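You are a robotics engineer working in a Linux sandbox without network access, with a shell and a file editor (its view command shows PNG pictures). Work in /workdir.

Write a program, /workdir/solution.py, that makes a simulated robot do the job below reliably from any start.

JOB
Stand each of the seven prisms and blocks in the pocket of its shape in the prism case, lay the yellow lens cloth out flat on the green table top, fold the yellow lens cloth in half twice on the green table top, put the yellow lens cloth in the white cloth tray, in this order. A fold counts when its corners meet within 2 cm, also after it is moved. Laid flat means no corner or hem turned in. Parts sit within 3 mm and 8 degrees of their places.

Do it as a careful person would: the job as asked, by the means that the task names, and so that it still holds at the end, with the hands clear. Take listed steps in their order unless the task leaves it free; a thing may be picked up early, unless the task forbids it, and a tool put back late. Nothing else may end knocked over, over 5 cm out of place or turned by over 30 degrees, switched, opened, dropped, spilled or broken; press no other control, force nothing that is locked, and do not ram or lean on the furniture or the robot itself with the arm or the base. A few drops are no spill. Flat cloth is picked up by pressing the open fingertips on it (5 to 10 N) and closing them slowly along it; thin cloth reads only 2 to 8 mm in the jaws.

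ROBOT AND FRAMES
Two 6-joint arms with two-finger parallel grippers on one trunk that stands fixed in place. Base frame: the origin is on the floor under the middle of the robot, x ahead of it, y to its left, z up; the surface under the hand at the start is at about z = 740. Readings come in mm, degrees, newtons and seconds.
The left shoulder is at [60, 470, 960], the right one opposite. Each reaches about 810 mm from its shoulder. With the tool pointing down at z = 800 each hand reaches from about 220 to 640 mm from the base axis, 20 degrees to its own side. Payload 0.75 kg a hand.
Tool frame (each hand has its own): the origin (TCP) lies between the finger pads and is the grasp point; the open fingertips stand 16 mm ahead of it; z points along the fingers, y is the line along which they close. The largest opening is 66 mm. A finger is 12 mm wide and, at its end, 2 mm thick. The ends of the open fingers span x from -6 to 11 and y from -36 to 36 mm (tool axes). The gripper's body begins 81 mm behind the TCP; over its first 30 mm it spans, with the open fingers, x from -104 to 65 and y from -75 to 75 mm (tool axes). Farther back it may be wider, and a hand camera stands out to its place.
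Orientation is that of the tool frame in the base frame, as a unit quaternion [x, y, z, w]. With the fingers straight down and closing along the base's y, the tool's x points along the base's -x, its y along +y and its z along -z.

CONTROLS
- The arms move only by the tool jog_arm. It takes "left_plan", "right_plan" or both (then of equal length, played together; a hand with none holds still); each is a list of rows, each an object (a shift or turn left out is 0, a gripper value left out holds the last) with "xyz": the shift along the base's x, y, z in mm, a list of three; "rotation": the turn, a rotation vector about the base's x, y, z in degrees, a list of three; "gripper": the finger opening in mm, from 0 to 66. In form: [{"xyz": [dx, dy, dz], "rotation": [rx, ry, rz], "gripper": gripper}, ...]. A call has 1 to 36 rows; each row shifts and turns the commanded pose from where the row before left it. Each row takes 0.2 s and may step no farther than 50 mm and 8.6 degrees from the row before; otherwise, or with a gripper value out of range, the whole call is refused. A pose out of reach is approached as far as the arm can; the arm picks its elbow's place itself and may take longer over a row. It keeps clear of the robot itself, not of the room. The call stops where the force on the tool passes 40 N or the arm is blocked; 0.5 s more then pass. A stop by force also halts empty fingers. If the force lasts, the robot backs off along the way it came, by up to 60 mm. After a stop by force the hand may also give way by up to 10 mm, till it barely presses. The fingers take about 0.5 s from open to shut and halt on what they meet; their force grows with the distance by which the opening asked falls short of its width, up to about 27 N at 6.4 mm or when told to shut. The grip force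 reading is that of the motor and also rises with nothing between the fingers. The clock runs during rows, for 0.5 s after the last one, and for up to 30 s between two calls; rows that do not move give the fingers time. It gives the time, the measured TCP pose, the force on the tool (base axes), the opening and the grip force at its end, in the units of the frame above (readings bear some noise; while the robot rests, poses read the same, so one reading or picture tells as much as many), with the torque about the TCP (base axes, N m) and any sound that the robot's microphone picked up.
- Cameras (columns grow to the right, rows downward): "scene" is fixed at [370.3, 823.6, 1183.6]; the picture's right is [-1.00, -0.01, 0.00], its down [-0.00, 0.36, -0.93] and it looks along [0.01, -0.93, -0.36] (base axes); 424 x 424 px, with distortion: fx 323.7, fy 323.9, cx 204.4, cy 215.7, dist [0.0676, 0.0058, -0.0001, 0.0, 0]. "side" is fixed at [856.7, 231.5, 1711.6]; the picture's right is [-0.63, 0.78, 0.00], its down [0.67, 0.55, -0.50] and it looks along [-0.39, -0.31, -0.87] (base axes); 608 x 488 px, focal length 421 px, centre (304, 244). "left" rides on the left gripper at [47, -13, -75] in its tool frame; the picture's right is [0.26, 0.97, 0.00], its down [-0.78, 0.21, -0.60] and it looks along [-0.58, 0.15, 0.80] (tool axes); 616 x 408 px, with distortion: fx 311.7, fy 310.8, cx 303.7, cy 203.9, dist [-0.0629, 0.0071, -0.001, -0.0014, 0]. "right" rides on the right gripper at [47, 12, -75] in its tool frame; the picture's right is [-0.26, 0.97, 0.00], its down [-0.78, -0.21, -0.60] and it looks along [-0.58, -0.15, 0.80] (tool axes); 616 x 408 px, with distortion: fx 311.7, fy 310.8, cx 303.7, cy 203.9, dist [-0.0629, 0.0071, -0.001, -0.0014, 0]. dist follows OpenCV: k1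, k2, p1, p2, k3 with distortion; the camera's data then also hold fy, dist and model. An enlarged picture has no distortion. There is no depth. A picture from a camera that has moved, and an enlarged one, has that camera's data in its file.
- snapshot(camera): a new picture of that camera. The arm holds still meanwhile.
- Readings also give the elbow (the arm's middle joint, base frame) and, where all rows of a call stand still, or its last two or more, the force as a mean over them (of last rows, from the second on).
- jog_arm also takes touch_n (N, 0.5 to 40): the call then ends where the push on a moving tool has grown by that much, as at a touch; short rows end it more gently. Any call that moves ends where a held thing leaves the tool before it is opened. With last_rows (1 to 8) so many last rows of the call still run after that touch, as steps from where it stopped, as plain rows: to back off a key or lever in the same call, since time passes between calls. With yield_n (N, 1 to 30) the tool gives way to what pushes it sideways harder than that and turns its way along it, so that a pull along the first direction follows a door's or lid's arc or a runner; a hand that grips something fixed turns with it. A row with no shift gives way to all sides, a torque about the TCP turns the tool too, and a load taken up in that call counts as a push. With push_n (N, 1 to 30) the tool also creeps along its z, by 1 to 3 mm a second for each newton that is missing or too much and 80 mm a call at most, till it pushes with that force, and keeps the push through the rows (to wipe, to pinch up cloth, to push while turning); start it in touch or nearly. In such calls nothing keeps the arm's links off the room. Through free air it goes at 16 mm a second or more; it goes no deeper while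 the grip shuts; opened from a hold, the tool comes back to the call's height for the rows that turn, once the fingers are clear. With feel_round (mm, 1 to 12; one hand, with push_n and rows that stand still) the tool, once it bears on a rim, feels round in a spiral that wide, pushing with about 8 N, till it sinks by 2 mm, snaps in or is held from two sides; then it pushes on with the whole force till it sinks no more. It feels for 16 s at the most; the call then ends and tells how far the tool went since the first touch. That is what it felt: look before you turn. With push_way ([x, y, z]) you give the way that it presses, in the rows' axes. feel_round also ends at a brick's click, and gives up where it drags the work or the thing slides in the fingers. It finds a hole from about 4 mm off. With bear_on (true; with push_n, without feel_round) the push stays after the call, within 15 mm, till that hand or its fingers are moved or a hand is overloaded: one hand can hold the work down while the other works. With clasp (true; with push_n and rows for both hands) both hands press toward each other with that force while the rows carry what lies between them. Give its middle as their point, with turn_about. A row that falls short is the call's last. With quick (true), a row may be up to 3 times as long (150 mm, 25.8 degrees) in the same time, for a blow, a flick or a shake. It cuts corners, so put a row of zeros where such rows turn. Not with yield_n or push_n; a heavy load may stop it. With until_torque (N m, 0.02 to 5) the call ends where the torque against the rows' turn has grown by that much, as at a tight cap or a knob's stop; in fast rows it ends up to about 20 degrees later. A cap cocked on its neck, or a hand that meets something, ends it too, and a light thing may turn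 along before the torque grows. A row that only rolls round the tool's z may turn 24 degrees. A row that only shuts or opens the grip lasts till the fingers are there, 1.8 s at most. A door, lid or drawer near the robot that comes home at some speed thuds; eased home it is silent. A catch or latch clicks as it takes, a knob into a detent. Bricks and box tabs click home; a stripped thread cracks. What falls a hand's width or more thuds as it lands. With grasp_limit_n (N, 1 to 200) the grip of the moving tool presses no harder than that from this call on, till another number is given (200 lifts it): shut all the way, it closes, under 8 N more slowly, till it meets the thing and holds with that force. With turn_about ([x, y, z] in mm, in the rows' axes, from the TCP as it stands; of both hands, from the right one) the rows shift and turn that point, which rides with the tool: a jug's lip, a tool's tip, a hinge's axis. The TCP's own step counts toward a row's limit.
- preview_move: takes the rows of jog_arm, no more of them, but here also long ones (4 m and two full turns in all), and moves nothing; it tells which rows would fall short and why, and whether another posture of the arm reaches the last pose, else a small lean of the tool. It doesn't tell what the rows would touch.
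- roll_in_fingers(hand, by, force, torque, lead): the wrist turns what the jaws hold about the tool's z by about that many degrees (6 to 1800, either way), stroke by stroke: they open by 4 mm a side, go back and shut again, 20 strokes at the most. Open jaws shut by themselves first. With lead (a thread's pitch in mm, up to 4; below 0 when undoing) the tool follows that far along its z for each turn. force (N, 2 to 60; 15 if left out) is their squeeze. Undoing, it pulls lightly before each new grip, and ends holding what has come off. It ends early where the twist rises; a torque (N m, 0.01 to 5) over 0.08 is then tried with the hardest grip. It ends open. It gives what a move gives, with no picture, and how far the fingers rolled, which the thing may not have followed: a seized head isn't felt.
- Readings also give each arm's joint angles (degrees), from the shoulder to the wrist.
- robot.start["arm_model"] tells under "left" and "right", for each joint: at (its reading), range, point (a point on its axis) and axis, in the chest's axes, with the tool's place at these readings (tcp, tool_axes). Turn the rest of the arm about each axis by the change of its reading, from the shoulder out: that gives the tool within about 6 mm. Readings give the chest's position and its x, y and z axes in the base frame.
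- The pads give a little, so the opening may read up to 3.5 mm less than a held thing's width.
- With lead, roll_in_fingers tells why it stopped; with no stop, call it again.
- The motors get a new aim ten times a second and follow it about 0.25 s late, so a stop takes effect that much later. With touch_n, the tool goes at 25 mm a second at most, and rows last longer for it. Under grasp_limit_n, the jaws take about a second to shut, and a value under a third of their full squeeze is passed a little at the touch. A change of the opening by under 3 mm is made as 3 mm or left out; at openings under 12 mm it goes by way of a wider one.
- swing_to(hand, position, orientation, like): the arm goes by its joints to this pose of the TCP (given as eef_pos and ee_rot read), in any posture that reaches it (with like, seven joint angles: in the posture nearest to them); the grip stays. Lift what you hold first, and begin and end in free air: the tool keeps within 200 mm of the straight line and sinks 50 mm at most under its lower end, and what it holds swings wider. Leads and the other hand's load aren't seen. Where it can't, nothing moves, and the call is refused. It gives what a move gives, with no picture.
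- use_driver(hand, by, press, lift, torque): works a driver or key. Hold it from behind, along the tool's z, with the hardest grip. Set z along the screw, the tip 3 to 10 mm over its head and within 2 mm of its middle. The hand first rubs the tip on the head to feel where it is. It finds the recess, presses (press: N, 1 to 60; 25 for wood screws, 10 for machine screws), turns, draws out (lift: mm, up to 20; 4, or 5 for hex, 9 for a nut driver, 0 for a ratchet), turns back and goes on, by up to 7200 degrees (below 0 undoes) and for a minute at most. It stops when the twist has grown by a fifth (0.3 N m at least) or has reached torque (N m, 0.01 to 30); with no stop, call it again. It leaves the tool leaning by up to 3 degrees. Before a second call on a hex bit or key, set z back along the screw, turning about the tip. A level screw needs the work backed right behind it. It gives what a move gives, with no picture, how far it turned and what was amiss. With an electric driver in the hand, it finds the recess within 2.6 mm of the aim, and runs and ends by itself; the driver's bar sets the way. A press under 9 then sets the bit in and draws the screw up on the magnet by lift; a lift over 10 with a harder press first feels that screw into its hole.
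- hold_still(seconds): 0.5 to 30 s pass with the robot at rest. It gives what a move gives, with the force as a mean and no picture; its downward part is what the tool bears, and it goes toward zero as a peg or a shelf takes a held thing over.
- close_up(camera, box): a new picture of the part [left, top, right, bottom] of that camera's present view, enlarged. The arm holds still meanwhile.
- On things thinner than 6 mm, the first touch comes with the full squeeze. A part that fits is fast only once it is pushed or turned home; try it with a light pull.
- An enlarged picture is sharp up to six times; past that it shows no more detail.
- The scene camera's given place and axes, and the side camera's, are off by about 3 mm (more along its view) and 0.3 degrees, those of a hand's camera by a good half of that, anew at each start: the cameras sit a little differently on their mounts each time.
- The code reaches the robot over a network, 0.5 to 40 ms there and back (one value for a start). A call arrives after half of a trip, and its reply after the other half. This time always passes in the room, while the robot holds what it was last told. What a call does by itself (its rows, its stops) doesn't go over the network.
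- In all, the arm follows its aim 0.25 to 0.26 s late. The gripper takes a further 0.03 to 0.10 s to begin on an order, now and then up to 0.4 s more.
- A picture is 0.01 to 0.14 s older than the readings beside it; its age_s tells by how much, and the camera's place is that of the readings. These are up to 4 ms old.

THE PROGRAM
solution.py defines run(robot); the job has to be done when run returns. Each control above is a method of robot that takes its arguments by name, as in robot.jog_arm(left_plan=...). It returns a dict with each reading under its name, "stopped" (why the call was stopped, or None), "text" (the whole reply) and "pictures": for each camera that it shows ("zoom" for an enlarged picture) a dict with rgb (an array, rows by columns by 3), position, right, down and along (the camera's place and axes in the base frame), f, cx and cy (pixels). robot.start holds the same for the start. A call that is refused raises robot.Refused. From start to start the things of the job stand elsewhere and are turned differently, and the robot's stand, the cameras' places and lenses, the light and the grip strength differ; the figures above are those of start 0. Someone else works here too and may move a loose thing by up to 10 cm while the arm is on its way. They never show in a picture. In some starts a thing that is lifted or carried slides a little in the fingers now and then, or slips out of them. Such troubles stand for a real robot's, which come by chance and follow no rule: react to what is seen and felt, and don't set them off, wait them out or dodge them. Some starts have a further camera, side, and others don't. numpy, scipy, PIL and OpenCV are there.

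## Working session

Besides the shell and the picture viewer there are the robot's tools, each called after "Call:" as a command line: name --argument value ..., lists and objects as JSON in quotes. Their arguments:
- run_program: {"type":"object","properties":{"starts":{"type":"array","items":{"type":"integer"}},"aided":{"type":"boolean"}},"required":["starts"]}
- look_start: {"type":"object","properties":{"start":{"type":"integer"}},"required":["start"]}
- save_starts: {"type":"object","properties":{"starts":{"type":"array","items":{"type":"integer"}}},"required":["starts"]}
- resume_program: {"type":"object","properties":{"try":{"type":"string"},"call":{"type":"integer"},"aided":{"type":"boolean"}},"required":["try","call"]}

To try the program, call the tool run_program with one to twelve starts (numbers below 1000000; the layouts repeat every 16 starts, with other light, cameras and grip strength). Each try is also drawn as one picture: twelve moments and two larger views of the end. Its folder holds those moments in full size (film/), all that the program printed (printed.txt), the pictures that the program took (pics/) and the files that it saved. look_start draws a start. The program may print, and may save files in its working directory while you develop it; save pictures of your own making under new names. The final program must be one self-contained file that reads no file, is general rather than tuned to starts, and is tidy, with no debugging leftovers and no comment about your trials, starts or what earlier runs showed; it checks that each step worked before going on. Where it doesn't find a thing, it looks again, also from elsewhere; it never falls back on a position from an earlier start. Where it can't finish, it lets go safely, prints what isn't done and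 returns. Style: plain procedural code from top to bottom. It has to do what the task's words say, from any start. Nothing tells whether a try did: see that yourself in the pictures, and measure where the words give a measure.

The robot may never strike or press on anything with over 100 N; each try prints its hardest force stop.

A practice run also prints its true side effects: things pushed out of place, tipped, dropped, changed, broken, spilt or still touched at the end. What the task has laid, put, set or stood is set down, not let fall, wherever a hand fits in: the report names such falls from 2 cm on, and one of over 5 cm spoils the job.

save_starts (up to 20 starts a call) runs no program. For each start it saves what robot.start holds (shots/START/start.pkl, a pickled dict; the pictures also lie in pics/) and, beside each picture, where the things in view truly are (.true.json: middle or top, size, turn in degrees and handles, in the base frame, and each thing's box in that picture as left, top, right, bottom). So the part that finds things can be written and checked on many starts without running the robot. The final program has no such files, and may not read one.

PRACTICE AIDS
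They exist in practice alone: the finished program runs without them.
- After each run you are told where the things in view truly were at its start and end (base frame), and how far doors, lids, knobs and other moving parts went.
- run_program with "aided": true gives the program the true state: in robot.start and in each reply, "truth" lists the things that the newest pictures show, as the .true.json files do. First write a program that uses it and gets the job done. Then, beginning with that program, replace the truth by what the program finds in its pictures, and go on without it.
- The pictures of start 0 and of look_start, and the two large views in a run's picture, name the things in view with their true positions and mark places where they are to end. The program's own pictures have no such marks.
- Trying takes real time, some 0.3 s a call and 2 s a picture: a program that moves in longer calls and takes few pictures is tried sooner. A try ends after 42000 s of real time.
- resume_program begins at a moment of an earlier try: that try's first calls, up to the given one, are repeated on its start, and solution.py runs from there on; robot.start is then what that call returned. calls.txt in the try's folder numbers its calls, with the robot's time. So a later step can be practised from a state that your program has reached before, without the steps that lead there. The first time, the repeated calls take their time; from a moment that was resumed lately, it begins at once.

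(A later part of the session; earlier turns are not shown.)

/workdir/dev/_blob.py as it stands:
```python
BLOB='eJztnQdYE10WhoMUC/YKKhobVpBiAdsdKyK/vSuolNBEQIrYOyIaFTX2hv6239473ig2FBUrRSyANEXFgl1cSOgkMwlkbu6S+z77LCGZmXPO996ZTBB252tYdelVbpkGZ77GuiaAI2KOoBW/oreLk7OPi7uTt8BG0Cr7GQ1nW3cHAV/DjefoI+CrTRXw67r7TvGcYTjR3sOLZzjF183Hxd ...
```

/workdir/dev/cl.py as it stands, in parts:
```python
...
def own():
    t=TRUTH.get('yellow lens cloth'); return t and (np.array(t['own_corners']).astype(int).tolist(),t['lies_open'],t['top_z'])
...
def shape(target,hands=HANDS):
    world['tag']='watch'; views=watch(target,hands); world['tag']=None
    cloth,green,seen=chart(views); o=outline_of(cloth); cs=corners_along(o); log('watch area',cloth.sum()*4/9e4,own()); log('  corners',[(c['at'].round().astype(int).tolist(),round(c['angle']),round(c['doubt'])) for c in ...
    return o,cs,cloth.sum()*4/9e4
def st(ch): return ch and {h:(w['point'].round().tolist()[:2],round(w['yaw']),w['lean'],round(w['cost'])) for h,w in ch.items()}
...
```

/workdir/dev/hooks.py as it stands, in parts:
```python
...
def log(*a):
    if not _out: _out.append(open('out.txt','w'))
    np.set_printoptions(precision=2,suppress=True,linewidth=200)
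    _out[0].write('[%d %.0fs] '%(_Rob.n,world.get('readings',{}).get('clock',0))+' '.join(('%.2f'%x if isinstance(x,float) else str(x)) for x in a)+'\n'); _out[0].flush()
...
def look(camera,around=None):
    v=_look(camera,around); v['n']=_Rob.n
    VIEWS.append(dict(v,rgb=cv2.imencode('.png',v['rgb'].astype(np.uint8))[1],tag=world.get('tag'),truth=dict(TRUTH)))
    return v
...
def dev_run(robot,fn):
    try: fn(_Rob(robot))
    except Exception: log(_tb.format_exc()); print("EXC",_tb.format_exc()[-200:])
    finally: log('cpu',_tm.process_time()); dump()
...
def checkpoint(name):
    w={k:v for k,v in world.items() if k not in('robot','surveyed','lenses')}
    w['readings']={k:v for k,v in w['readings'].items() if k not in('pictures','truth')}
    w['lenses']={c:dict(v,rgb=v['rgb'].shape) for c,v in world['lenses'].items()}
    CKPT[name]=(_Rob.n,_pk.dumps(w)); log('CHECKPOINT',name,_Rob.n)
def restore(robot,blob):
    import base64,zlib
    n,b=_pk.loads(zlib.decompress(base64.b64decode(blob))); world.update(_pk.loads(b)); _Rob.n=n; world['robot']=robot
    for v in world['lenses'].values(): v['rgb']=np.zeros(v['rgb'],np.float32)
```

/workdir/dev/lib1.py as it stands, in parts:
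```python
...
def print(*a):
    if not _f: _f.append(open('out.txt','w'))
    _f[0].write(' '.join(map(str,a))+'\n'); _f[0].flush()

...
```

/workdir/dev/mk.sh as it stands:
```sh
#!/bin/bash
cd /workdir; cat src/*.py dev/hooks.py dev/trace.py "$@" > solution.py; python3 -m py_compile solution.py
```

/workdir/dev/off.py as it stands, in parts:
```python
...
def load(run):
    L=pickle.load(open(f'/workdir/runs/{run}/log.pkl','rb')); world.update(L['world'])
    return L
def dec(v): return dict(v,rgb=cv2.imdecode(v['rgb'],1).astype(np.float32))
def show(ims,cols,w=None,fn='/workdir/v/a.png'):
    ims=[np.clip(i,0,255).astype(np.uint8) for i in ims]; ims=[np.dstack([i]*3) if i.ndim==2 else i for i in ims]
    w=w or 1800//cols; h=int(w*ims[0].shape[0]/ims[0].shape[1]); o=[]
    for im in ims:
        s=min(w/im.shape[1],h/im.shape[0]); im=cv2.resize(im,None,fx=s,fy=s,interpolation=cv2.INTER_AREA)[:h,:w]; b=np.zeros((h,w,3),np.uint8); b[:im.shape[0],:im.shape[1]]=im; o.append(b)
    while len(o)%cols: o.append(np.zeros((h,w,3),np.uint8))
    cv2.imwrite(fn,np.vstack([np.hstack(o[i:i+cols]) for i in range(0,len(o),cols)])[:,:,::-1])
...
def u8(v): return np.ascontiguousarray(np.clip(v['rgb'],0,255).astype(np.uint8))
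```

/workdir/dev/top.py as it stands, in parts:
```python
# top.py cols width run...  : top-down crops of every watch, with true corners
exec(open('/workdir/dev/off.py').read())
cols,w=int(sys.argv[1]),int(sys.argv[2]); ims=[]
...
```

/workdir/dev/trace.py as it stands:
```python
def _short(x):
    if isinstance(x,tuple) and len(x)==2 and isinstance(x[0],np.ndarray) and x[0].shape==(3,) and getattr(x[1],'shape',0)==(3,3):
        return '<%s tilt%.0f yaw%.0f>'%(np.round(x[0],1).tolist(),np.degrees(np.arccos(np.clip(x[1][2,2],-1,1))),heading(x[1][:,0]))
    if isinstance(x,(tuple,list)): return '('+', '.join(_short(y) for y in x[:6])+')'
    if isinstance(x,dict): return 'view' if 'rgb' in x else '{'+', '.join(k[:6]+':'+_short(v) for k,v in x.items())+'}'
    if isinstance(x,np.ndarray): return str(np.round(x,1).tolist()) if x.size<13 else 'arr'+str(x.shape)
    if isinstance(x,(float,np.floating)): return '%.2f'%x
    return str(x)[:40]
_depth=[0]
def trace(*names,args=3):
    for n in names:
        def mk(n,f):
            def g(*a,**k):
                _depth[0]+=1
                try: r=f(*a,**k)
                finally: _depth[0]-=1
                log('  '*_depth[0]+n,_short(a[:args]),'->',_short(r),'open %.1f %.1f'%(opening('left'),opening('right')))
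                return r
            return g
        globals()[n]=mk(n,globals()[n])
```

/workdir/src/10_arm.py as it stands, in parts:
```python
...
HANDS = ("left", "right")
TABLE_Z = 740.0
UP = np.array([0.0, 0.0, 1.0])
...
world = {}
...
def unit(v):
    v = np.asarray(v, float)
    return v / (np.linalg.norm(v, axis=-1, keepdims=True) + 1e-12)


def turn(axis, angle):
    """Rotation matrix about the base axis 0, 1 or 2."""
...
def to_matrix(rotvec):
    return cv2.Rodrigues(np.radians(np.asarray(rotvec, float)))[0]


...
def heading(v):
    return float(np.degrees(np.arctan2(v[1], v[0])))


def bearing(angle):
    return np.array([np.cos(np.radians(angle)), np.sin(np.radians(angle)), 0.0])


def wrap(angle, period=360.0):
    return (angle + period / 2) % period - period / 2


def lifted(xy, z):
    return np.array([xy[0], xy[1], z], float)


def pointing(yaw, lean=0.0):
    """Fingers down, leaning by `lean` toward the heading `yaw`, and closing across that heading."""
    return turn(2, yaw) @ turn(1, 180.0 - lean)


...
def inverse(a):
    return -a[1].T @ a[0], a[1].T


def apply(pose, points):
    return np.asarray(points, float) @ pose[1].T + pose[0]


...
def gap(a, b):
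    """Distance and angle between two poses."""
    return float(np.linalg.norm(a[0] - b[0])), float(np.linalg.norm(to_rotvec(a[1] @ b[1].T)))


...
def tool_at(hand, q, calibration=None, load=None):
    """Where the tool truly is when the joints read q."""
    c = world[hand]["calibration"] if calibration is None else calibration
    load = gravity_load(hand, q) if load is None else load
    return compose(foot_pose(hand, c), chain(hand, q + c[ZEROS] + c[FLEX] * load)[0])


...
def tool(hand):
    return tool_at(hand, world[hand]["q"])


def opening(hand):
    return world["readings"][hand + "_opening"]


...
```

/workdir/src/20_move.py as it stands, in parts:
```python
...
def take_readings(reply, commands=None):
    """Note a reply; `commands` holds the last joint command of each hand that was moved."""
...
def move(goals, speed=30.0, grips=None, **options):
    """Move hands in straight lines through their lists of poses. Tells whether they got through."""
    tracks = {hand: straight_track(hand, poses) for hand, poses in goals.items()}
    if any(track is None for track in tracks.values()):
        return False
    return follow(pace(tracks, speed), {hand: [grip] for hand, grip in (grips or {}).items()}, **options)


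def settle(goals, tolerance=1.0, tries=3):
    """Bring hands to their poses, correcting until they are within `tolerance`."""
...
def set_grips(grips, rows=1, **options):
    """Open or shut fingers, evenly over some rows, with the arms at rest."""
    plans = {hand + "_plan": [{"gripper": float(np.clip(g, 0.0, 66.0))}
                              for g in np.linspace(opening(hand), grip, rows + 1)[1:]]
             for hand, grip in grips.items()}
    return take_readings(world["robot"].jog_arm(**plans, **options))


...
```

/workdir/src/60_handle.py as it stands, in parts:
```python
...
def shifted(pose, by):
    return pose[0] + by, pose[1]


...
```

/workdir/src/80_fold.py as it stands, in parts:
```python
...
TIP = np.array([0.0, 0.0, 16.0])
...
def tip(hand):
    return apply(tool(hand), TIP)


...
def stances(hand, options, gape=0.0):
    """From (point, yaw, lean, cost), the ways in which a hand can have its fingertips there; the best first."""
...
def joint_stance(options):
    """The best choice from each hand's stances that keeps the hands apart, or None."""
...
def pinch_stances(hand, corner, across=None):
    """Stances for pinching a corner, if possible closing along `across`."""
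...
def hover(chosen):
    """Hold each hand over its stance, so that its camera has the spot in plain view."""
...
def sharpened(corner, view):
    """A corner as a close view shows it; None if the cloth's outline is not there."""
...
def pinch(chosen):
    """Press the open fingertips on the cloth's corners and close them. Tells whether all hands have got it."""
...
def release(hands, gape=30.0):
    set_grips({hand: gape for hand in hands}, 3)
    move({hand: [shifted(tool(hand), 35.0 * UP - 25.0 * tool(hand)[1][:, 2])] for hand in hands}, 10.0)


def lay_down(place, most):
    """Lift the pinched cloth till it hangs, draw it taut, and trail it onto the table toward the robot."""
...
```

View /workdir/v/a.png

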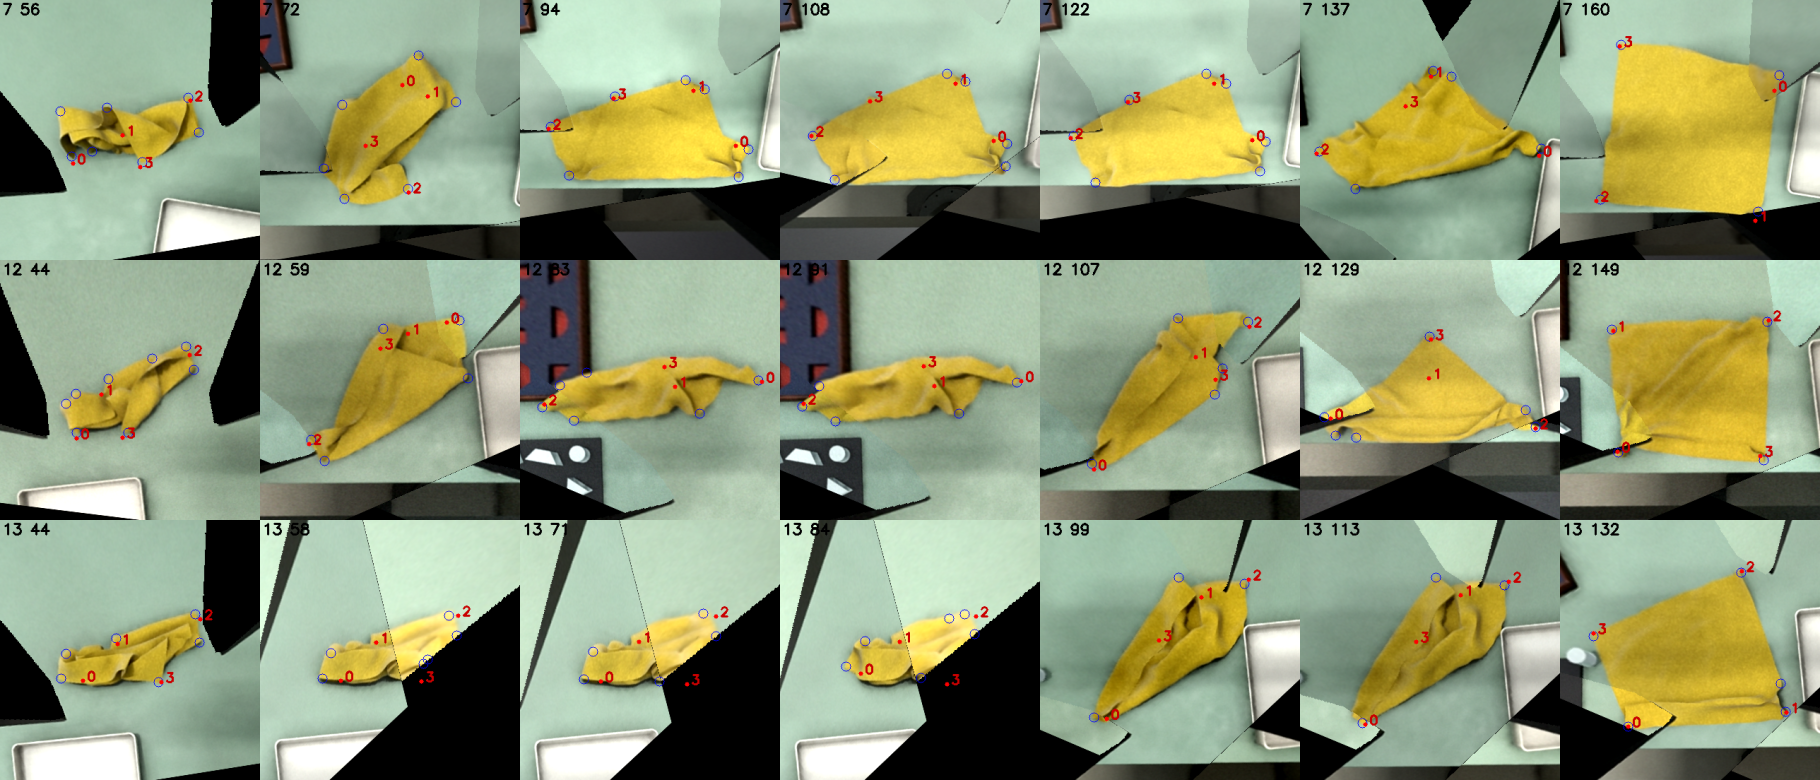

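```bash
cd /workdir && grep -h -A1 TRIAL runs/02[2-4]_start12/out.txt | cut -c1-230; ls runs/025_start7 runs/025_start7/film; python3 - <<'E'
import json
t=json.load(open('shots/7/pics/000_side.true.json'))
for x in t['things']:
    if 'cloth' in x['name']: print(x)
print({k:v for k,v in t.items() if k!='things'})
E
```

```text
[70 124s] TRIAL (36, 20, 6, 7.0, 0.0, 0.0) lean 25 open 3.20 1.40 time 7.80 start err [1.14 1.91 1.99] drift [ 2.15  6.01 -0.73] corner-tip [ 17.58  -0.09 -34.86]
[76 135s]     released: corner-tip [ -3.98 -15.4 ] along inward -14.26 angle 86.19
--
[87 152s] TRIAL (36, 20, 6, 7.0, 0.0, 0.0) lean 15 open 2.20 2.20 time 7.60 start err [2.66 2.18 3.04] drift [ 3.42  1.58 -3.67] corner-tip [ 29.82  17.73 -32.52]
[93 159s]     released: corner-tip [-5.36 -8.71] along inward -7.76 angle 108.31
[103 170s] TRIAL (36, 20, 6, 7.0, 1.0, 0.0) lean 15 open 1.80 1.80 time 2.80 start err [ 0.39 -0.42 -0.14] drift [ 0.63 15.21 -0.85] corner-tip [ 39.44  10.5  -36.38]
[109 178s]     released: corner-tip [-6.29 -6.2 ] along inward -6.60 angle 112.80
[119 190s] TRIAL (36, 20, 12, 7.0, 0.0, 0.0) lean 15 open 1.40 1.40 time 3.40 start err [ 0.34 -0.01  2.18] drift [ 3.63  2.21 -2.94] corner-tip [ 37.7   21.9  -32.61]
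[125 198s]     released: corner-tip [-2.75 -4.57] along inward -4.32 angle 117.18
[135 209s] TRIAL (36, 28, 6, 7.0, 0.0, 0.0) lean 15 open 1.80 1.80 time 3.60 start err [-0.76 -0.61  0.  ] drift [ 2.86  1.36 -0.85] corner-tip [ 43.5   16.29 -34.26]
[141 218s]     released: corner-tip [11.02 -7.7 ] along inward -8.77 angle 114.91
[151 229s] TRIAL (22, 30, 0, 7.0, 0.0, 0.0) lean 15 open 1.80 1.80 time 3.00 start err [ 0.27 -0.1  -0.4 ] drift [ 2.05  2.06 -0.16] corner-tip [ 37.67   1.79 -34.34]
[157 236s]     released: corner-tip [ -8.6  -27.23] along inward -27.39 angle 95.85
[168 248s] TRIAL (30, 38, 0, 7.0, 0.0, 0.0) lean 15 open 1.80 1.80 time 3.30 start err [1.84 1.63 0.02] drift [ 4.64  4.55 -0.57] corner-tip [ 42.57  -7.61 -32.33]
[174 257s]     released: corner-tip [-10.93 -29.35] along inward -30.98 angle 86.19
[184 270s] TRIAL (36, 20, 25, 7.0, 0.0, 0.0) lean 15 open 0.00 0.00 time 3.60 start err [0.59 0.63 6.83] drift [ 4.7   1.53 -7.5 ] corner-tip [ 40.43  15.26 -35.11]
[197 294s] TRIAL (36, 20, 6, 0.0, 0.0, 0.0) lean 15 open 3.20 2.20 time 12.40 start err [0.32 0.68 0.18] drift [1.98 1.68 0.11] corner-tip [ 25.1  -18.21 -42.55]
[203 302s]     released: corner-tip [-10.04 -13.88] along inward -17.07 angle 107.40
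[213 326s] TRIAL (50, 25, 6, 7.0, 0.0, 0.0) lean 15 open 4.30 4.30 time 12.60 start err [0.91 0.81 5.58] drift [-0.77  2.03 -2.71] corner-tip [ 27.06 -30.83 -35.87]
[219 334s]     released: corner-tip [ 16.95 -23.37] along inward -10.52 angle 121.65
--
[230 351s] TRIAL (26, 14, 8, 7.0, 0.0, 0.0) lean 15 open 0.00 0.00 time 2.80 start err [ 8.91  4.29 23.93] drift [-4.35 -1.44 -0.05] corner-tip [ 39.65 -13.73 -63.2 ]
[233 354s] cpu 4.17
runs/025_start7:
calls.txt
film
film.png
log.pkl
out.txt
pics
printed.txt
solution.py

runs/025_start7/film:
00_0s.png
01_18s.png
02_38s.png
03_59s.png
04_86s.png
05_105s.png
06_125s.png
07_149s.png
08_178s.png
09_212s.png
10_252s.png
11_284s.png
{'name': 'yellow lens cloth', 'centre': [584.0, -218.0, 763.0], 'corners': [[588.0, -352.0, 742.0], [653.0, -335.0, 741.0], [595.0, -126.0, 792.0], [542.0, -127.0, 741.0]], 'top_z': 808.0, 'own_corners': [[542.0, -127.0, 741.0], [592.0, -215.0, 740.0], [653.0, -335.0, 741.0], [535.0, -246.0, 741.0]], 'lies_open': 0.2, 'box': [374, 373, 437, 488]}
{'name': 'white cloth tray inside', 'top': [376.0, -202.0, 743.0], 'size': [200.0, 200.0], 'yaw': -100.0}
{'name': 'white cloth tray', 'centre': [376.0, -202.0, 752.0], 'size': [210.0, 210.0, 25.0], 'yaw': -100.0, 'tilt': 0, 'foot_top_z': [740.0, 765.0], 'box': [207, 310, 374, 472]}
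{'time_s': 0.0}
```

```bash
cd /workdir && python3 - <<'E'
exec(open('/workdir/dev/off.py').read())
import os
for r in ('023_start12','024_start12'):
    try:
        L=load(r); print(r,[(v['n'],v['tag']) for v in L['views']][:80])
    except Exception as e: print(e)
L=load('024_start12')
ims=[]
for v in L['views']:
    if v['tag']=='t' and 80<v['n']<172:
        im=u8(dec(v)); cv2.putText(im,'%d'%v['n'],(5,30),0,1.1,(255,0,255),2); ims.append(im)
show(ims,6,300)
E
```

```text
023_start12 [(60, None)]
024_start12 [(60, None), (62, None), (66, 't'), (68, 't'), (70, 't'), (76, None), (78, None), (83, 't'), (85, 't'), (87, 't'), (93, None), (95, None), (99, 't'), (101, 't'), (103, 't'), (109, None), (111, None), (115, 't'), (117, 't'), (119, 't'), (125, None), (127, None), (131, 't'), (133, 't'), (135, 't'), (141, None), (143, None), (147, 't'), (149, 't'), (151, 't'), (157, None), (159, None), (164, 't'), (166, 't'), (168, 't'), (174, None), (176, None), (180, 't'), (182, 't'), (184, 't'), (187, None), (189, None), (193, 't'), (195, 't'), (197, 't'), (203, None), (205, None), (209, 't'), (211, 't'), (213, 't'), (219, None), (221, None), (226, 't'), (228, 't'), (230, 't'), (233, None)]
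```

View /workdir/v/a.png

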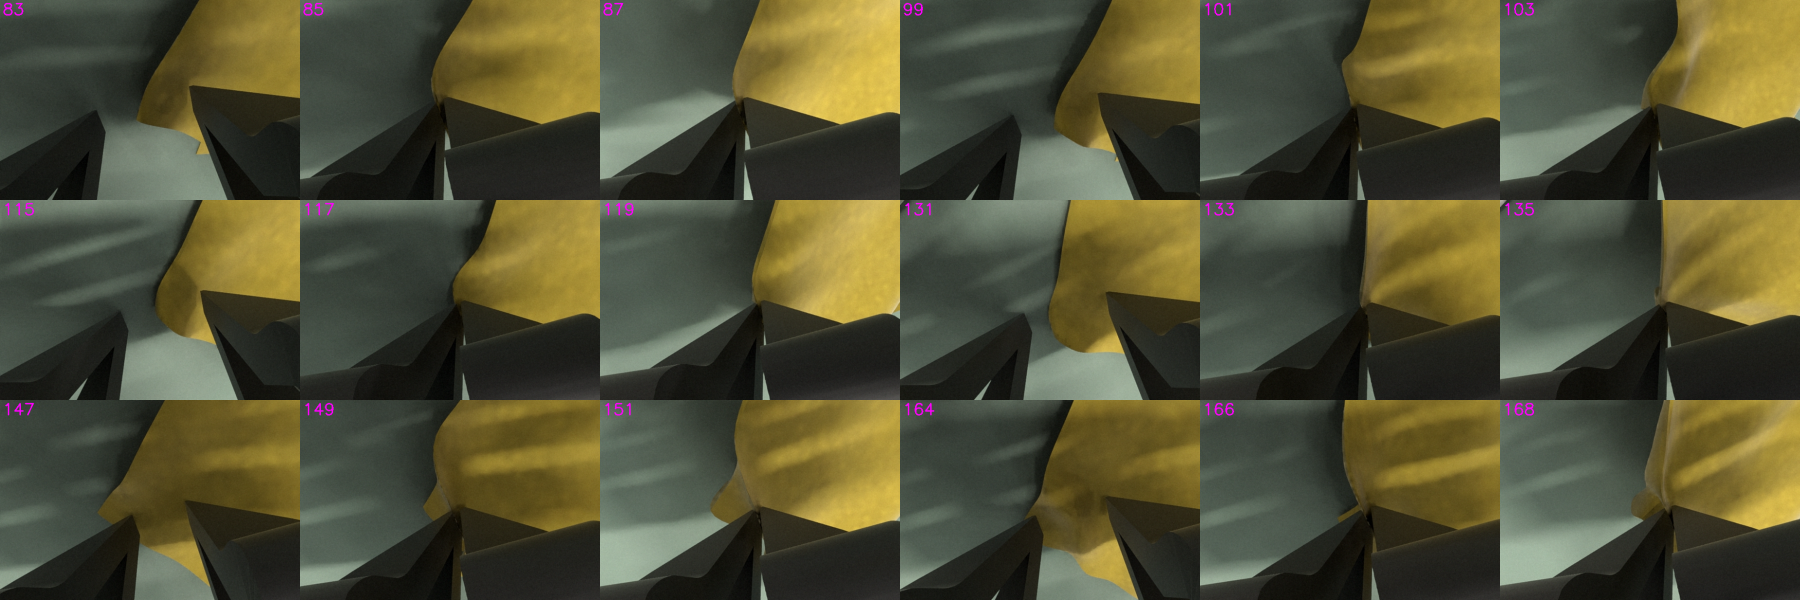

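```bash
cd /workdir && for s in 7 12; do tail -32 runs/025_start$s/out.txt | cut -c1-200 | grep -v CHECKP; done; python3 - <<'E'
exec(open('/workdir/dev/off.py').read())
for s in (7,12,13):
    L=load('025_start%d'%s); print(s,world['place'][0],heading(world['place'][1][:,0]))
    for h,b,path,q,r,o in L['moves'][-22:]:
        P=tool_at(h,path[-1]); Q=tool_at(h,q)
        print(h[0],len(path),apply(P,TIP).round(),(apply(Q,TIP)-apply(P,TIP)).round(),'z',P[1][:,2].round(2),round(gap(P,Q)[1],1),r)
E
```

```text
[94 185s] CHOSE {'left': ([264.0, 72.0], 1, 0, 24), 'right': ([415.0, -127.0], 123, 15, 8)} [([255.0, 78.0], 9), ([424.0, -129.0], 9)]
[102 195s] STOPPED jog_arm stopped in row 4 (left hand): the held thing left the tool; the commanded pose is now the measured one
[103 199s] pinch () -> False open 2.7 0.0
[108 206s] watch area 0.51 ([[311, -203, 745], [412, -136, 760], [319, 120, 742], [381, 16, 747]], 0.54, 765.0)
[108 206s]   corners [([306, -227], 92, 3), ([416, -153], 136, 75), ([430, -120], 141, 76), ([320, 117], 108, 27), ([242, 78], 124, 49), ([265, -224], 90, 18)]
[108 206s] pair cost 59.81
[108 206s] CHOSE {'left': ([319.0, 106.0], -62, 0, 18), 'right': ([304.0, -217.0], 69, 0, 19)} [([320.0, 117.0], 27), ([306.0, -227.0], 3)]
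[116 214s] STOPPED jog_arm stopped in row 8 (left hand): the held thing left the tool; the commanded pose is now the measured one
[117 218s] pinch () -> False open 0.0 8.2
[122 225s] watch area 0.51 ([[312, -201, 746], [412, -134, 760], [316, 120, 741], [380, 18, 746]], 0.54, 763.0)
[122 225s]   corners [([309, -226], 92, 1), ([412, -155], 135, 73), ([430, -120], 138, 72), ([384, 16], 147, 69), ([320, 115], 111, 37), ([237, 76], 129, 68), ([257, -216], 98, 11)]
[122 225s] pair cost 64.05
[122 225s] CHOSE {'left': ([318.0, 104.0], -68, 0, 16), 'right': ([307.0, -216.0], 72, 0, 18)} [([320.0, 115.0], 37), ([309.0, -226.0], 1)]
[130 233s] STOPPED jog_arm stopped in row 8 (left hand): the held thing left the tool; the commanded pose is now the measured one
[131 237s] pinch () -> True open 1.0 7.1
[132 242s] lay_down () -> False open 0.7 2.0
[133 242s] HELD {'right': (0, 18)}
[137 245s] watch area 0.48 ([[455, -274, 762], [596, -83, 759], [459, 120, 745], [543, -38, 745]], 0.52, 774.0)
[137 245s]   corners [([468, -278], 89, 20), ([596, -119], 147, 77), ([606, -86], 121, 50), ([463, 115], 103, 20), ([396, 51], 126, 51)]
[137 245s] pair cost 85.19
[137 245s] CHOSE {'left': ([464.0, 104.0], -48, 15, 10), 'right': ([599.0, -90.0], 77, 40, 29)} [([463.0, 115.0], 20), ([606.0, -86.0], 50)]
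[145 258s] pinch () -> True open 4.8 1.7
[153 270s]   stretch () -> 267.72 open 1.7 1.7
[154 278s] lay_down () -> True open 1.7 1.7
[155 278s] HELD {'left': (2, 15), 'right': (1, 16)}
[160 284s] watch area 0.87 ([[449, -235, 741], [219, -201, 738], [253, 80, 741], [527, 38, 742]], 0.9, 761.0)
[160 284s]   corners [([476, -244], 87, 14), ([529, 36], 98, 15), ([256, 72], 97, 6), ([235, -206], 122, 53)]
[160 284s] cpu 13.86
[83 148s] CHOSE {'right': ([508.0, 6.0], 14, 30, 10)} [([502.0, -2.0], 27)]
[86 153s] pinch () -> False open 65.9 65.9
[91 160s] watch area 0.30 ([[500, -8, 741], [491, 146, 741], [460, 377, 741], [526, 165, 764]], 0.31, 780.0)
[91 160s]   corners [([491, 350], 134, 44), ([455, 379], 56, 41), ([428, 321], 145, 86), ([442, 102], 123, 63), ([497, 0], 67, 27)]
[91 160s] CHOSE {'right': ([504.0, 8.0], 12, 30, 11)} [([497.0, 0.0], 27)]
[99 175s] pinch () -> True open 65.9 1.4
[101 187s] trail () -> ([280.0, 150.0, 740.0], [0.8, -0.6, 0.0]) open 65.9 1.4
[102 187s] HELD {'right': (0, 5)}
[107 199s] watch area 0.36 ([[269, 151, 751], [467, -28, 754], [521, -123, 748], [427, -63, 741]], 0.39, 785.0)
[107 199s]   corners [([535, 2], 125, 59), ([278, 155], 62, 33), ([401, -63], 144, 83), ([447, -76], 143, 80), ([530, -121], 64, 35)]
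[107 199s] pair cost 76.39
[107 199s] CHOSE {'left': ([365.0, 113.0], -53, 0, 7), 'right': ([528.0, -112.0], -36, 15, 11)} [([367.0, 121.0], 65), ([530.0, -121.0], 9)]
[115 212s] pinch () -> True open 8.6 1.8
[122 226s]   stretch () -> 301.09 open 1.8 1.8
[123 233s] lay_down () -> True open 1.8 1.8
[124 233s] HELD {'left': (0, 42), 'right': (2, 8)}
[129 241s] watch area 0.41 ([[274, 227, 741], [346, 53, 743], [257, -136, 745], [415, 49, 753]], 0.45, 768.0)
[129 241s]   corners [([290, -118], 137, 82), ([420, 51], 108, 34), ([277, 238], 77, 33), ([244, 218], 83, 14), ([240, 181], 141, 70), ([259, -136], 65, 53)]
[129 241s] pair cost 43.78
[129 241s] CHOSE {'left': ([255.0, 218.0], -151, 15, 38), 'right': ([414.0, 52.0], 104, 30, 18)} [([244.0, 218.0], 14), ([420.0, 51.0], 9)]
[136 254s] pinch () -> True open 1.4 1.1
[142 267s]   stretch () -> 225.70 open 1.4 1.1
[143 275s] lay_down () -> True open 1.4 1.1
[144 275s] HELD {'left': (0, 30), 'right': (3, 14)}
[149 283s] watch area 0.71 ([[269, 209, 741], [483, 217, 745], [501, -58, 741], [261, -43, 759]], 0.75, 767.0)
[149 283s]   corners [([499, -56], 104, 23), ([485, 219], 110, 22), ([267, 208], 52, 64), ([254, -50], 98, 13)]
[149 283s] cpu 13.08
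7 [400. -70. 740.] 0.0
l 20 [ 470.   42. 1104.] [-4.  0. -4.] z [ 0.18 -0.57 -0.8 ] 0.8 True
r 20 [ 470. -182. 1102.] [ -5.   2. -12.] z [ 0.02  0.39 -0.92] 1.2 True
l 4 [ 470.   47. 1104.] [ 3. -1. -0.] z [ 0.13 -0.59 -0.8 ] 0.4 True
r 4 [ 470. -187. 1102.] [-3.  1.  8.] z [ 0.02  0.31 -0.95] 1.1 True
l 2 [ 470.   52. 1104.] [ 0. -1. -3.] z [ 0.13 -0.59 -0.8 ] 0.3 True
r 2 [ 470. -192. 1102.] [-2.  2.  2.] z [ 0.02  0.31 -0.95] 0.6 True
l 2 [ 470.   57. 1104.] [ 1.  2. -4.] z [ 0.13 -0.59 -0.8 ] 0.3 True
r 2 [ 470. -197. 1102.] [-0. -0.  1.] z [ 0.02  0.31 -0.95] 0.2 True
l 2 [ 470.   62. 1104.] [ 0.  1. -2.] z [ 0.08 -0.6  -0.8 ] 0.3 True
r 2 [ 470. -202. 1102.] [-1. -0.  1.] z [ 0.02  0.31 -0.95] 0.2 True
l 2 [ 470.   67. 1104.] [-2. -2. -3.] z [ 0.08 -0.6  -0.8 ] 0.7 True
r 2 [ 470. -207. 1102.] [-2.  1. -0.] z [ 0.02  0.31 -0.95] 0.3 True
l 2 [ 470.   72. 1104.] [-3. -5. -1.] z [ 0.08 -0.6  -0.8 ] 0.9 True
r 2 [ 470. -212. 1102.] [-3.  4.  0.] z [ 0.02  0.31 -0.95] 0.5 True
l 2 [ 470.   59. 1104.] [4. 5. 5.] z [ 0.08 -0.6  -0.8 ] 0.7 True
r 2 [ 470. -199. 1102.] [ 1. -6.  0.] z [ 0.02  0.31 -0.95] 0.3 True
l 33 [265.  64. 748.] [-0. -0.  3.] z [-0.09 -0.15 -0.98] 1.0 True
r 33 [ 265. -204.  749.] [ 2. -0.  1.] z [-0.06 -0.27 -0.96] 0.4 True
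l 8 [266.  69. 809.] [0. 0. 0.] z [-0.09 -0.15 -0.98] 0.5 True
r 8 [ 267. -199.  808.] [ 2. -1. -0.] z [-0.06 -0.28 -0.96] 0.5 True
l 11 [ 303.  110. 1082.] [-0. -0.  1.] z [-0.06 -0.09 -0.99] 0.3 True
r 11 [ 349. -155. 1088.] [2. 0. 2.] z [-0.31  0.14 -0.94] 0.4 True
12 [400.  60. 740.] 0.0
l 1 [247. 203. 750.] [ 0. -1. -0.] z [-0.18 -0.21 -0.96] 0.2 True
r 1 [409.  61. 752.] [-1. -1. -1.] z [-0.21  0.46 -0.86] 0.5 True
l 5 [247. 203. 740.] [ 3. -3.  5.] z [-0.18 -0.21 -0.96] 0.9 True
r 5 [409.  61. 742.] [1. 3. 3.] z [-0.21  0.46 -0.86] 0.9 True
l 29 [ 470.  160. 1103.] [-2.  2. -4.] z [-0.01 -0.42 -0.91] 0.8 True
r 29 [ 470.  -40. 1104.] [ -6.  -4. -13.] z [ 0.01  0.71 -0.71] 1.6 True
l 4 [ 470.  165. 1103.] [ 1. -0.  5.] z [-0.01 -0.42 -0.91] 0.7 True
r 4 [ 470.  -45. 1104.] [-1. -0.  4.] z [ 0.01  0.71 -0.71] 0.4 True
l 2 [ 470.  170. 1103.] [1. 1. 3.] z [-0.01 -0.42 -0.91] 0.8 True
r 2 [ 470.  -50. 1104.] [-2. -1.  7.] z [ 0.01  0.71 -0.71] 0.5 True
l 2 [ 470.  175. 1103.] [-1. -0.  3.] z [-0.01 -0.42 -0.91] 0.5 True
r 2 [ 470.  -55. 1104.] [-3.  2.  6.] z [ 0.01  0.71 -0.71] 1.0 True
l 2 [ 470.  180. 1103.] [-3. -5.  2.] z [-0.01 -0.42 -0.91] 1.0 True
r 2 [ 470.  -60. 1104.] [-5.  3.  7.] z [ 0.01  0.71 -0.71] 1.0 True
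l 4 [ 470.  169. 1103.] [ 3.  5. -1.] z [-0.01 -0.42 -0.91] 0.5 True
r 4 [ 470.  -49. 1104.] [ 2. -4.  7.] z [ 0.01  0.71 -0.71] 1.1 True
l 33 [265. 173. 748.] [ 2. -3.  1.] z [-0.08  0.14 -0.99] 0.4 True
r 33 [265. -53. 749.] [ 0. -0.  1.] z [-0.06  0.25 -0.97] 0.5 True
l 8 [268. 168. 808.] [ 2. -2.  1.] z [-0.08  0.14 -0.99] 0.2 True
r 8 [266. -59. 809.] [ 1. -5. -4.] z [-0.06  0.25 -0.97] 0.7 True
l 12 [ 348.  143. 1094.] [ 2. -1.  3.] z [-0.29 -0.06 -0.95] 0.3 True
r 12 [ 329.  -84. 1088.] [ 2. -1. -2.] z [-0.24  0.16 -0.96] 0.6 True
13 [415.  75. 740.] 5.0
r 10 [505. -44. 813.] [-1. -2.  0.] z [ 0.31  0.39 -0.87] 0.7 True
l 8 [307. 139. 754.] [-1.  1. -1.] z [ 0.09  0.06 -0.99] 0.4 True
r 8 [535.  -6. 757.] [ 2. -1. -0.] z [ 0.24  0.45 -0.86] 0.2 True
l 2 [307. 139. 749.] [ 0. -1. -1.] z [ 0.09  0.06 -0.99] 0.4 True
r 2 [535.  -6. 752.] [1. 1. 1.] z [ 0.24  0.45 -0.86] 0.4 True
r 1 [535.  -6. 752.] [-2. -0. -2.] z [ 0.24  0.45 -0.86] 0.4 True
l 5 [307. 139. 739.] [ 0. -1.  3.] z [ 0.09  0.06 -0.99] 0.5 True
r 5 [535.  -6. 742.] [1. 3. 6.] z [ 0.24  0.45 -0.86] 0.7 True
l 23 [ 473.  212. 1102.] [-4. -1. -5.] z [ 0.04 -0.26 -0.97] 0.6 True
r 23 [ 496.  -49. 1104.] [ -8.  -3. -16.] z [ 0.17  0.69 -0.71] 1.9 True
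l 4 [ 473.  217. 1102.] [-1. -1.  1.] z [ 0.02 -0.26 -0.97] 0.4 True
r 4 [ 497.  -54. 1104.] [-4. -2. 19.] z [ 0.11  0.7  -0.71] 2.1 True
l 4 [ 472.  222. 1102.] [ 0. -3.  1.] z [ 0.02 -0.26 -0.97] 0.7 True
r 4 [ 497.  -59. 1104.] [-4.  3. -2.] z [ 0.11  0.7  -0.71] 1.0 True
l 2 [ 473.  211. 1102.] [1. 5. 0.] z [ 0.04 -0.26 -0.97] 0.6 True
r 2 [ 496.  -49. 1105.] [ 6. -5. -1.] z [ 0.05  0.76 -0.64] 0.8 True
l 29 [269. 196. 748.] [2. 1. 1.] z [-0.02  0.12 -0.99] 0.7 True
r 29 [292. -70. 748.] [4. 1. 6.] z [-0.02  0.17 -0.98] 1.0 True
l 8 [271. 194. 809.] [-1.  1.  0.] z [-0.01  0.13 -0.99] 0.4 True
r 8 [294. -75. 812.] [5. 3. 3.] z [-0.01  0.18 -0.98] 1.0 True
l 10 [ 363.  154. 1089.] [-0.  0. -0.] z [-0.28 -0.05 -0.96] 0.4 True
r 10 [ 316. -107. 1082.] [1. 1. 0.] z [-0.05  0.08 -1.  ] 0.2 True
```

```bash
cd /workdir && cat dev/blob.py && cat > dev/e26.py <<'E'
rng=np.random.default_rng(SEED)
def TC(): return np.array(TRUTH['yellow lens cloth']['own_corners'])
def true_corner(k):
    T=TC(); a,b=unit((T[(k+1)%4]-T[k])[:2]),unit((T[k-1]-T[k])[:2])
    return {'at':T[k,:2]+world.get('gauge',0),'inward':heading(a+b),'k':k,'doubt':0}
def pair(far):
    T=TC(); o=np.argsort(T[:,0]); ks=o[2:] if far else o[:2]; ks=ks[np.argsort(-T[ks,1])]
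    return {h:true_corner(k) for h,k in zip(HANDS,ks)}
def pinch_pose(way,height):
    c=way['corner']; P=way.get('P',dict(aside=4.,depth=22.,roll=6.,gape=32.))
    off=wrap(way['yaw']+90-c['inward'],180); closing=c['inward']+off
    R=to_matrix(P['roll']*bearing(closing-90))@pointing(way['yaw'],way['lean'])
    side=-np.sign(off) if abs(off)>15 else 0.
    p=lifted(c['at'],TABLE_Z)+side*P['aside']*bearing(closing+90)+(P['depth']-P['gape']/2)*bearing(closing)+min(4,way['lean']/6)*bearing(way['yaw'])
    return p+(height+6*abs(R[2,0])+P['gape']/2*abs(R[2,1]))*UP-R@TIP,R
def trial(far,n):
    cs=pair(far); opts={}
    for h,c in cs.items():
        o=[]
        for off in rng.permutation([0,0,45,-45]):
            o=[(lifted(c['at'],TABLE_Z),wrap(c['inward']+off+s),l,rng.uniform(0,12)) for s in(-90,90) for l in(0,15,30,45)]
            o=[dict(w,corner=c) for w in stances(h,o,32.) if w['cost']<45]
            if o: break
        opts[h]=o
    ch=joint_stance(opts)
    if not ch: log('no stance'); return
    for h,w in ch.items(): w['P']=dict(aside=float(rng.choice([0,4,8])),depth=float(rng.choice([16,22,28])),roll=float(rng.choice([0,3,6])),gape=32.)
    if not hover(ch): log('no hover'); return
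    g={}
    for h,w in ch.items():
        c=sharpened(w['corner'],look(h))
        if c is None: log('lost'); return
        w['corner']=c; g[h]=lifted(c['at']-TC()[c['k'],:2],0); w['z0']=TC()[c['k'],2]
    poses=lambda z:{h:pinch_pose(w,z) for h,w in ch.items()}
    move({h:[shifted(poses(45)[h],-0.5*w['lean']*bearing(w['yaw'])),poses(12)[h]] for h,w in ch.items()},15.,{h:32. for h in ch})
    settle(poses(7),1.5,2); move({h:[p] for h,p in poses(-3).items()},4.)
    err={h:tool(h)[0]-poses(0)[h][0] for h in ch}; t0={h:tip(h) for h in ch}
    rows=[{'gripper':float(x)} for x in np.r_[[32]*2,np.linspace(32,0,8)[1:],0]]
    take_readings(world['robot'].jog_arm(push_n=7.,push_way=[0,0,-1],left_plan=rows,right_plan=rows)); stop=world['readings']['stopped']
    if stop: set_grips({h:0. for h in ch})
    o1={h:opening(h) for h in ch}; t1={h:tip(h) for h in ch}
    for _ in range(2):
        if move({h:[shifted(tool(h),t1[h]+45*UP+25*bearing(w['corner']['inward'])-tip(h))] for h,w in ch.items()},10.): break
    world['tag']='held'; [look(h) for h in ch]; T1=TC(); o2={h:opening(h) for h in ch}; rel={h:apply(inverse(tool(h)),T1[w['corner']['k']]+g[h])-TIP for h,w in ch.items()}
    for _ in range(2):
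        if move({h:[shifted(tool(h),lifted(w['corner']['at'],TABLE_Z+z)+d*bearing(w['corner']['inward'])-tip(h)) for z,d in((14,8),(7,0))] for h,w in ch.items()},10.): break
    t2={h:tip(h) for h in ch}; release(list(ch),16.); hover(ch); world['tag']='after'; [look(h) for h in ch]; world['tag']=None; T2=TC()
    for h,w in ch.items():
        c=w['corner']; I=turn(2,c['inward']); off=wrap(w['yaw']+90-c['inward'],180); C=turn(2,c['inward']+off); P=w['P']
        log('TRIAL',n,h[0],'off %3d lean %2d aside %d depth %d roll %d'%(off,w['lean'],P['aside']*(abs(off)>15),P['depth'],P['roll']),'z0 %d'%w['z0'],'err',(err[h]@C).round().astype(int),'drift',((t1[h]-t0[h])@C).round().astype(int),
            'open %.1f %.1f'%(o1[h],o2[h]),'rel',rel[h].round().astype(int),'after',((T2[c['k']]+g[h]-lifted(t2[h],741))@I).round().astype(int),'STOP' if stop else '')
def main(robot):
    restore(robot,BLOB); look('left')
    for k in range(3):
        log(own())
        if TRUTH['yellow lens cloth']['lies_open']>.95: break
        cs=pair(True); ch=joint_stance({h:pinch_stances(h,c,0.) for h,c in cs.items()}); log(st(ch))
        if pinch(ch): lay_down(world['place'],310)
        release(HANDS,16.); shape(world['place'][0]+[30,0,0])
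    checkpoint('flat')
    for n in range(NTRIALS):
        trial(n%2==0,n)
    shape(world['place'][0]+[30,0,0])
def run(robot): dev_run(robot,main)
E
python3 dev/blob.py 025_start7 w6; echo "SEED=1; NTRIALS=12" > dev/_p.py; dev/mk.sh dev/_blob.py dev/_p.py dev/cl.py dev/e26.py
```

```text
import sys,pickle,zlib,base64
c=pickle.load(open(f'/workdir/runs/{sys.argv[1]}/log.pkl','rb'))['ckpt'][sys.argv[2]]
open('/workdir/dev/_blob.py','w').write('BLOB=%r\n'%base64.b64encode(zlib.compress(pickle.dumps(c))).decode()); print('call',c[0])
call 160
```

Call:
resume_program --try "025_start7" --call 160 --aided true

```text
start 7: the program ran to its end; ended at 684 s after 233 calls; force stops 0; side effects: optics tray was pushed out of place; picture: runs/026_start7/film.png
truly, at the start (base frame, mm): prism case middle [563.0, 272.0, 749.0], turned 98.0 degrees; triangular prism middle [318.0, 314.0, 761.0], turned -59.0 degrees; half round block middle [296.0, 469.0, 761.0], turned -92.0 degrees; right angle prism middle [358.0, 486.0, 761.0], turned -74.0 degrees; oblong block middle [300.0, 374.0, 761.0], turned -44.0 degrees; round rod lens middle [384.0, 281.0, 761.0], turned 101.0 degrees; splitter cube middle [359.0, 429.0, 761.0], turned -64.0 degrees; trapezoid prism middle [365.0, 367.0, 761.0], turned -96.0 degrees; yellow lens cloth middle [584.0, -218.0, 763.0], its own corners [[542.0, -127.0, 741.0], [592.0, -215.0, 740.0], [653.0, -335.0, 741.0], [535.0, -246.0, 741.0]], 20% lying open; green table top top [635.0, 350.0, 740.0], turned -90.0 degrees; white cloth tray inside top [376.0, -202.0, 743.0], turned -100.0 degrees; black pad middle [332.0, 398.0, 743.0], turned -84.0 degrees; white cloth tray middle [376.0, -202.0, 752.0], turned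 -100.0 degrees
truly, at the end (base frame, mm): prism case middle [563.0, 272.0, 749.0], turned 98.0 degrees; triangular prism middle [318.0, 314.0, 761.0], turned -59.0 degrees; half round block middle [296.0, 469.0, 761.0], turned -92.0 degrees; right angle prism middle [358.0, 486.0, 761.0], turned -74.0 degrees; oblong block middle [300.0, 374.0, 761.0], turned -44.0 degrees; round rod lens middle [384.0, 281.0, 761.0], turned 101.0 degrees; splitter cube middle [359.0, 429.0, 761.0], turned -64.0 degrees; trapezoid prism middle [365.0, 367.0, 761.0], turned -96.0 degrees; yellow lens cloth middle [360.0, -64.0, 742.0], its own corners [[475.0, -231.0, 747.0], [205.0, -170.0, 724.0], [241.0, 103.0, 741.0], [510.0, 31.0, 748.0]], 94% lying open; green table top top [635.0, 350.0, 740.0], turned -90.0 degrees; white cloth tray inside top [349.0, -372.0, 743.0], turned -100.0 degrees; white cloth tray middle [349.0, -372.0, 752.0], turned -100.0 degrees
```

```bash
cd /workdir; grep -v STOPPED runs/026_start7/out.txt | cut -c1-200
```

```text
[161 284s] ([[449, -235, 741], [219, -201, 738], [253, 80, 741], [527, 38, 742]], 0.9, 761.0)
[161 284s] {'left': ([521.0, 31.0], -93, 30, 12), 'right': ([444.0, -225.0], 81, 0, 12)}
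[169 298s] pinch () -> False open 1.0 0.0
[174 305s] watch area 0.87 ([[442, -232, 741], [219, -194, 738], [253, 85, 741], [531, 36, 745]], 0.91, 760.0)
[174 305s]   corners [([472, -239], 98, 16), ([534, 34], 108, 21), ([257, 78], 96, 7), ([230, -177], 141, 84), ([254, -209], 139, 77)]
[174 305s] ([[442, -232, 741], [219, -194, 738], [253, 85, 741], [531, 36, 745]], 0.91, 760.0)
[174 305s] {'left': ([526.0, 30.0], -83, 30, 11), 'right': ([438.0, -222.0], 79, 0, 13)}
[182 319s] pinch () -> False open 0.7 0.0
[187 326s] watch area 0.87 ([[437, -229, 741], [219, -193, 738], [257, 88, 741], [533, 37, 746]], 0.9, 760.0)
[187 326s]   corners [([468, -235], 97, 19), ([535, 38], 106, 24), ([261, 82], 99, 10), ([231, -174], 139, 81), ([256, -207], 141, 79)]
[187 326s] ([[437, -229, 741], [219, -193, 738], [257, 88, 741], [533, 37, 746]], 0.9, 760.0)
[187 326s] {'left': ([528.0, 32.0], -84, 30, 11), 'right': ([433.0, -219.0], 78, 0, 13)}
[195 340s] pinch () -> False open 1.0 0.0
[200 347s] watch area 0.87 ([[438, -230, 741], [219, -188, 737], [261, 92, 741], [538, 34, 747]], 0.91, 760.0)
[200 347s]   corners [([469, -234], 105, 25), ([543, 36], 106, 23), ([264, 87], 94, 3), ([230, -168], 136, 77), ([256, -203], 141, 80)]
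[200 347s] CHECKPOINT flat 200
[217 371s] TRIAL 0 l off   0 lean 30 aside 0 depth 16 roll 6 z0 747 err [0 4 3] drift [-4  5 -1] open 0.0 0.0 rel [ 6 31 25] after [-10  14   4] 
[217 371s] TRIAL 0 r off -44 lean  0 aside 0 depth 16 roll 3 z0 741 err [ 0  2 -1] drift [ 1 -2  0] open 1.4 1.4 rel [ -8 -28  23] after [-9  8  0] 
[233 397s] TRIAL 1 l off   0 lean  0 aside 0 depth 16 roll 6 z0 741 err [-2  1  0] drift [ 2 -2 -1] open 0.0 0.0 rel [ 2 25 37] after [ 1 -3  0] 
[233 397s] TRIAL 1 r off  45 lean 30 aside 8 depth 28 roll 6 z0 734 err [ 3 -1  3] drift [ 2 -1 -2] open 0.0 0.0 rel [ 5 31 55] after [  4   7 -10] 
[250 422s] TRIAL 2 l off   0 lean 30 aside 0 depth 22 roll 6 z0 745 err [-1  3  3] drift [-5  2 -1] open 1.4 1.0 rel [ 6 -2 -5] after [-4  7  5] 
[250 422s] TRIAL 2 r off   0 lean  0 aside 0 depth 22 roll 3 z0 741 err [ 1 -2 -1] drift [ 3 -4  0] open 1.7 1.7 rel [ 12 -11  21] after [ -9 -17   0] 
[267 453s] TRIAL 3 l off -45 lean  0 aside 0 depth 22 roll 3 z0 741 err [1 0 0] drift [7 4 0] open 1.4 1.4 rel [-7 -2  1] after [-12 -14   0] 
[267 453s] TRIAL 3 r off  45 lean 15 aside 4 depth 22 roll 0 z0 737 err [ 5 -2  1] drift [5 0 0] open 1.7 1.7 rel [ -3   3 -11] after [-22 -13  -7] 
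[284 488s] TRIAL 4 l off   0 lean 30 aside 0 depth 22 roll 6 z0 746 err [0 0 3] drift [-5  5 -1] open 1.4 1.0 rel [ 5 -2 -6] after [-5 -3  5] 
[284 488s] TRIAL 4 r off   0 lean  0 aside 0 depth 16 roll 6 z0 741 err [ 0  0 -1] drift [ 0 -5 -1] open 1.4 1.4 rel [-15 -19 -27] after [-34 -23   0] 
[301 519s] TRIAL 5 l off   0 lean 15 aside 0 depth 22 roll 0 z0 741 err [4 0 1] drift [ 5 -3  0] open 2.0 1.7 rel [4 1 2] after [-18 -11   0] 
[301 519s] TRIAL 5 r off  45 lean 15 aside 0 depth 28 roll 0 z0 738 err [ 0 -2  2] drift [0 0 0] open 1.7 1.7 rel [12 12  7] after [-19  -8   2] 
[319 549s] TRIAL 6 l off   0 lean 15 aside 0 depth 28 roll 0 z0 746 err [0 2 3] drift [-1  5  1] open 1.7 1.7 rel [ 2 -1 -3] after [-13  -3   6] STOP
[319 549s] TRIAL 6 r off -45 lean  0 aside 4 depth 16 roll 6 z0 741 err [ 1  0 -1] drift [ 0 -3 -1] open 0.0 0.0 rel [-26 -19  48] after [ -2 -22   0] STOP
[336 575s] TRIAL 7 l off   0 lean 15 aside 0 depth 22 roll 0 z0 741 err [1 0 1] drift [1 0 0] open 1.7 1.7 rel [4 2 2] after [-18   1   0] 
[336 575s] TRIAL 7 r off  45 lean 15 aside 8 depth 28 roll 3 z0 743 err [3 0 2] drift [ 4 -2 -1] open 0.0 0.0 rel [-18  22  50] after [ 5 24 -5] 
[353 609s] TRIAL 8 l off -45 lean 15 aside 4 depth 28 roll 3 z0 748 err [-2  3  3] drift [-5  4 -1] open 0.0 0.0 rel [15 26 24] after [12 17  8] 
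[353 609s] TRIAL 8 r off -45 lean 15 aside 8 depth 16 roll 0 z0 741 err [ 2 -2  1] drift [3 0 0] open 2.4 2.0 rel [ 3  1 -1] after [-4 12 12] 
[370 641s] TRIAL 9 l off   0 lean 30 aside 0 depth 22 roll 0 z0 741 err [ 5 -1  2] drift [4 0 0] open 1.7 1.7 rel [8 2 1] after [-26  11   0] 
[370 641s] TRIAL 9 r off  45 lean 30 aside 0 depth 28 roll 3 z0 741 err [1 0 1] drift [ 5 -1  1] open 2.0 1.7 rel [9 0 3] after [ -1  12 -14] 
[387 672s] TRIAL 10 l off   0 lean 15 aside 0 depth 22 roll 3 z0 749 err [0 3 2] drift [0 9 0] open 1.7 1.7 rel [ 3 -1 -7] after [-1 30  7] 
[387 672s] TRIAL 10 r off -45 lean 15 aside 8 depth 28 roll 3 z0 752 err [-2  0  0] drift [ 2 -2  0] open 1.4 1.4 rel [ -2   2 -21] after [-24  20   6] 
[390 678s] lost
[393 684s] watch area 0.89 ([[475, -231, 747], [205, -170, 724], [241, 103, 741], [510, 31, 748]], 0.94, 751.0)
[393 684s]   corners [([480, -231], 105, 18), ([514, 29], 144, 82), ([497, 49], 144, 86), ([272, 99], 127, 57), ([238, 69], 137, 77), ([208, -142], 133, 70), ([241, -187], 136, 71)]
[393 684s] cpu 7.78
```

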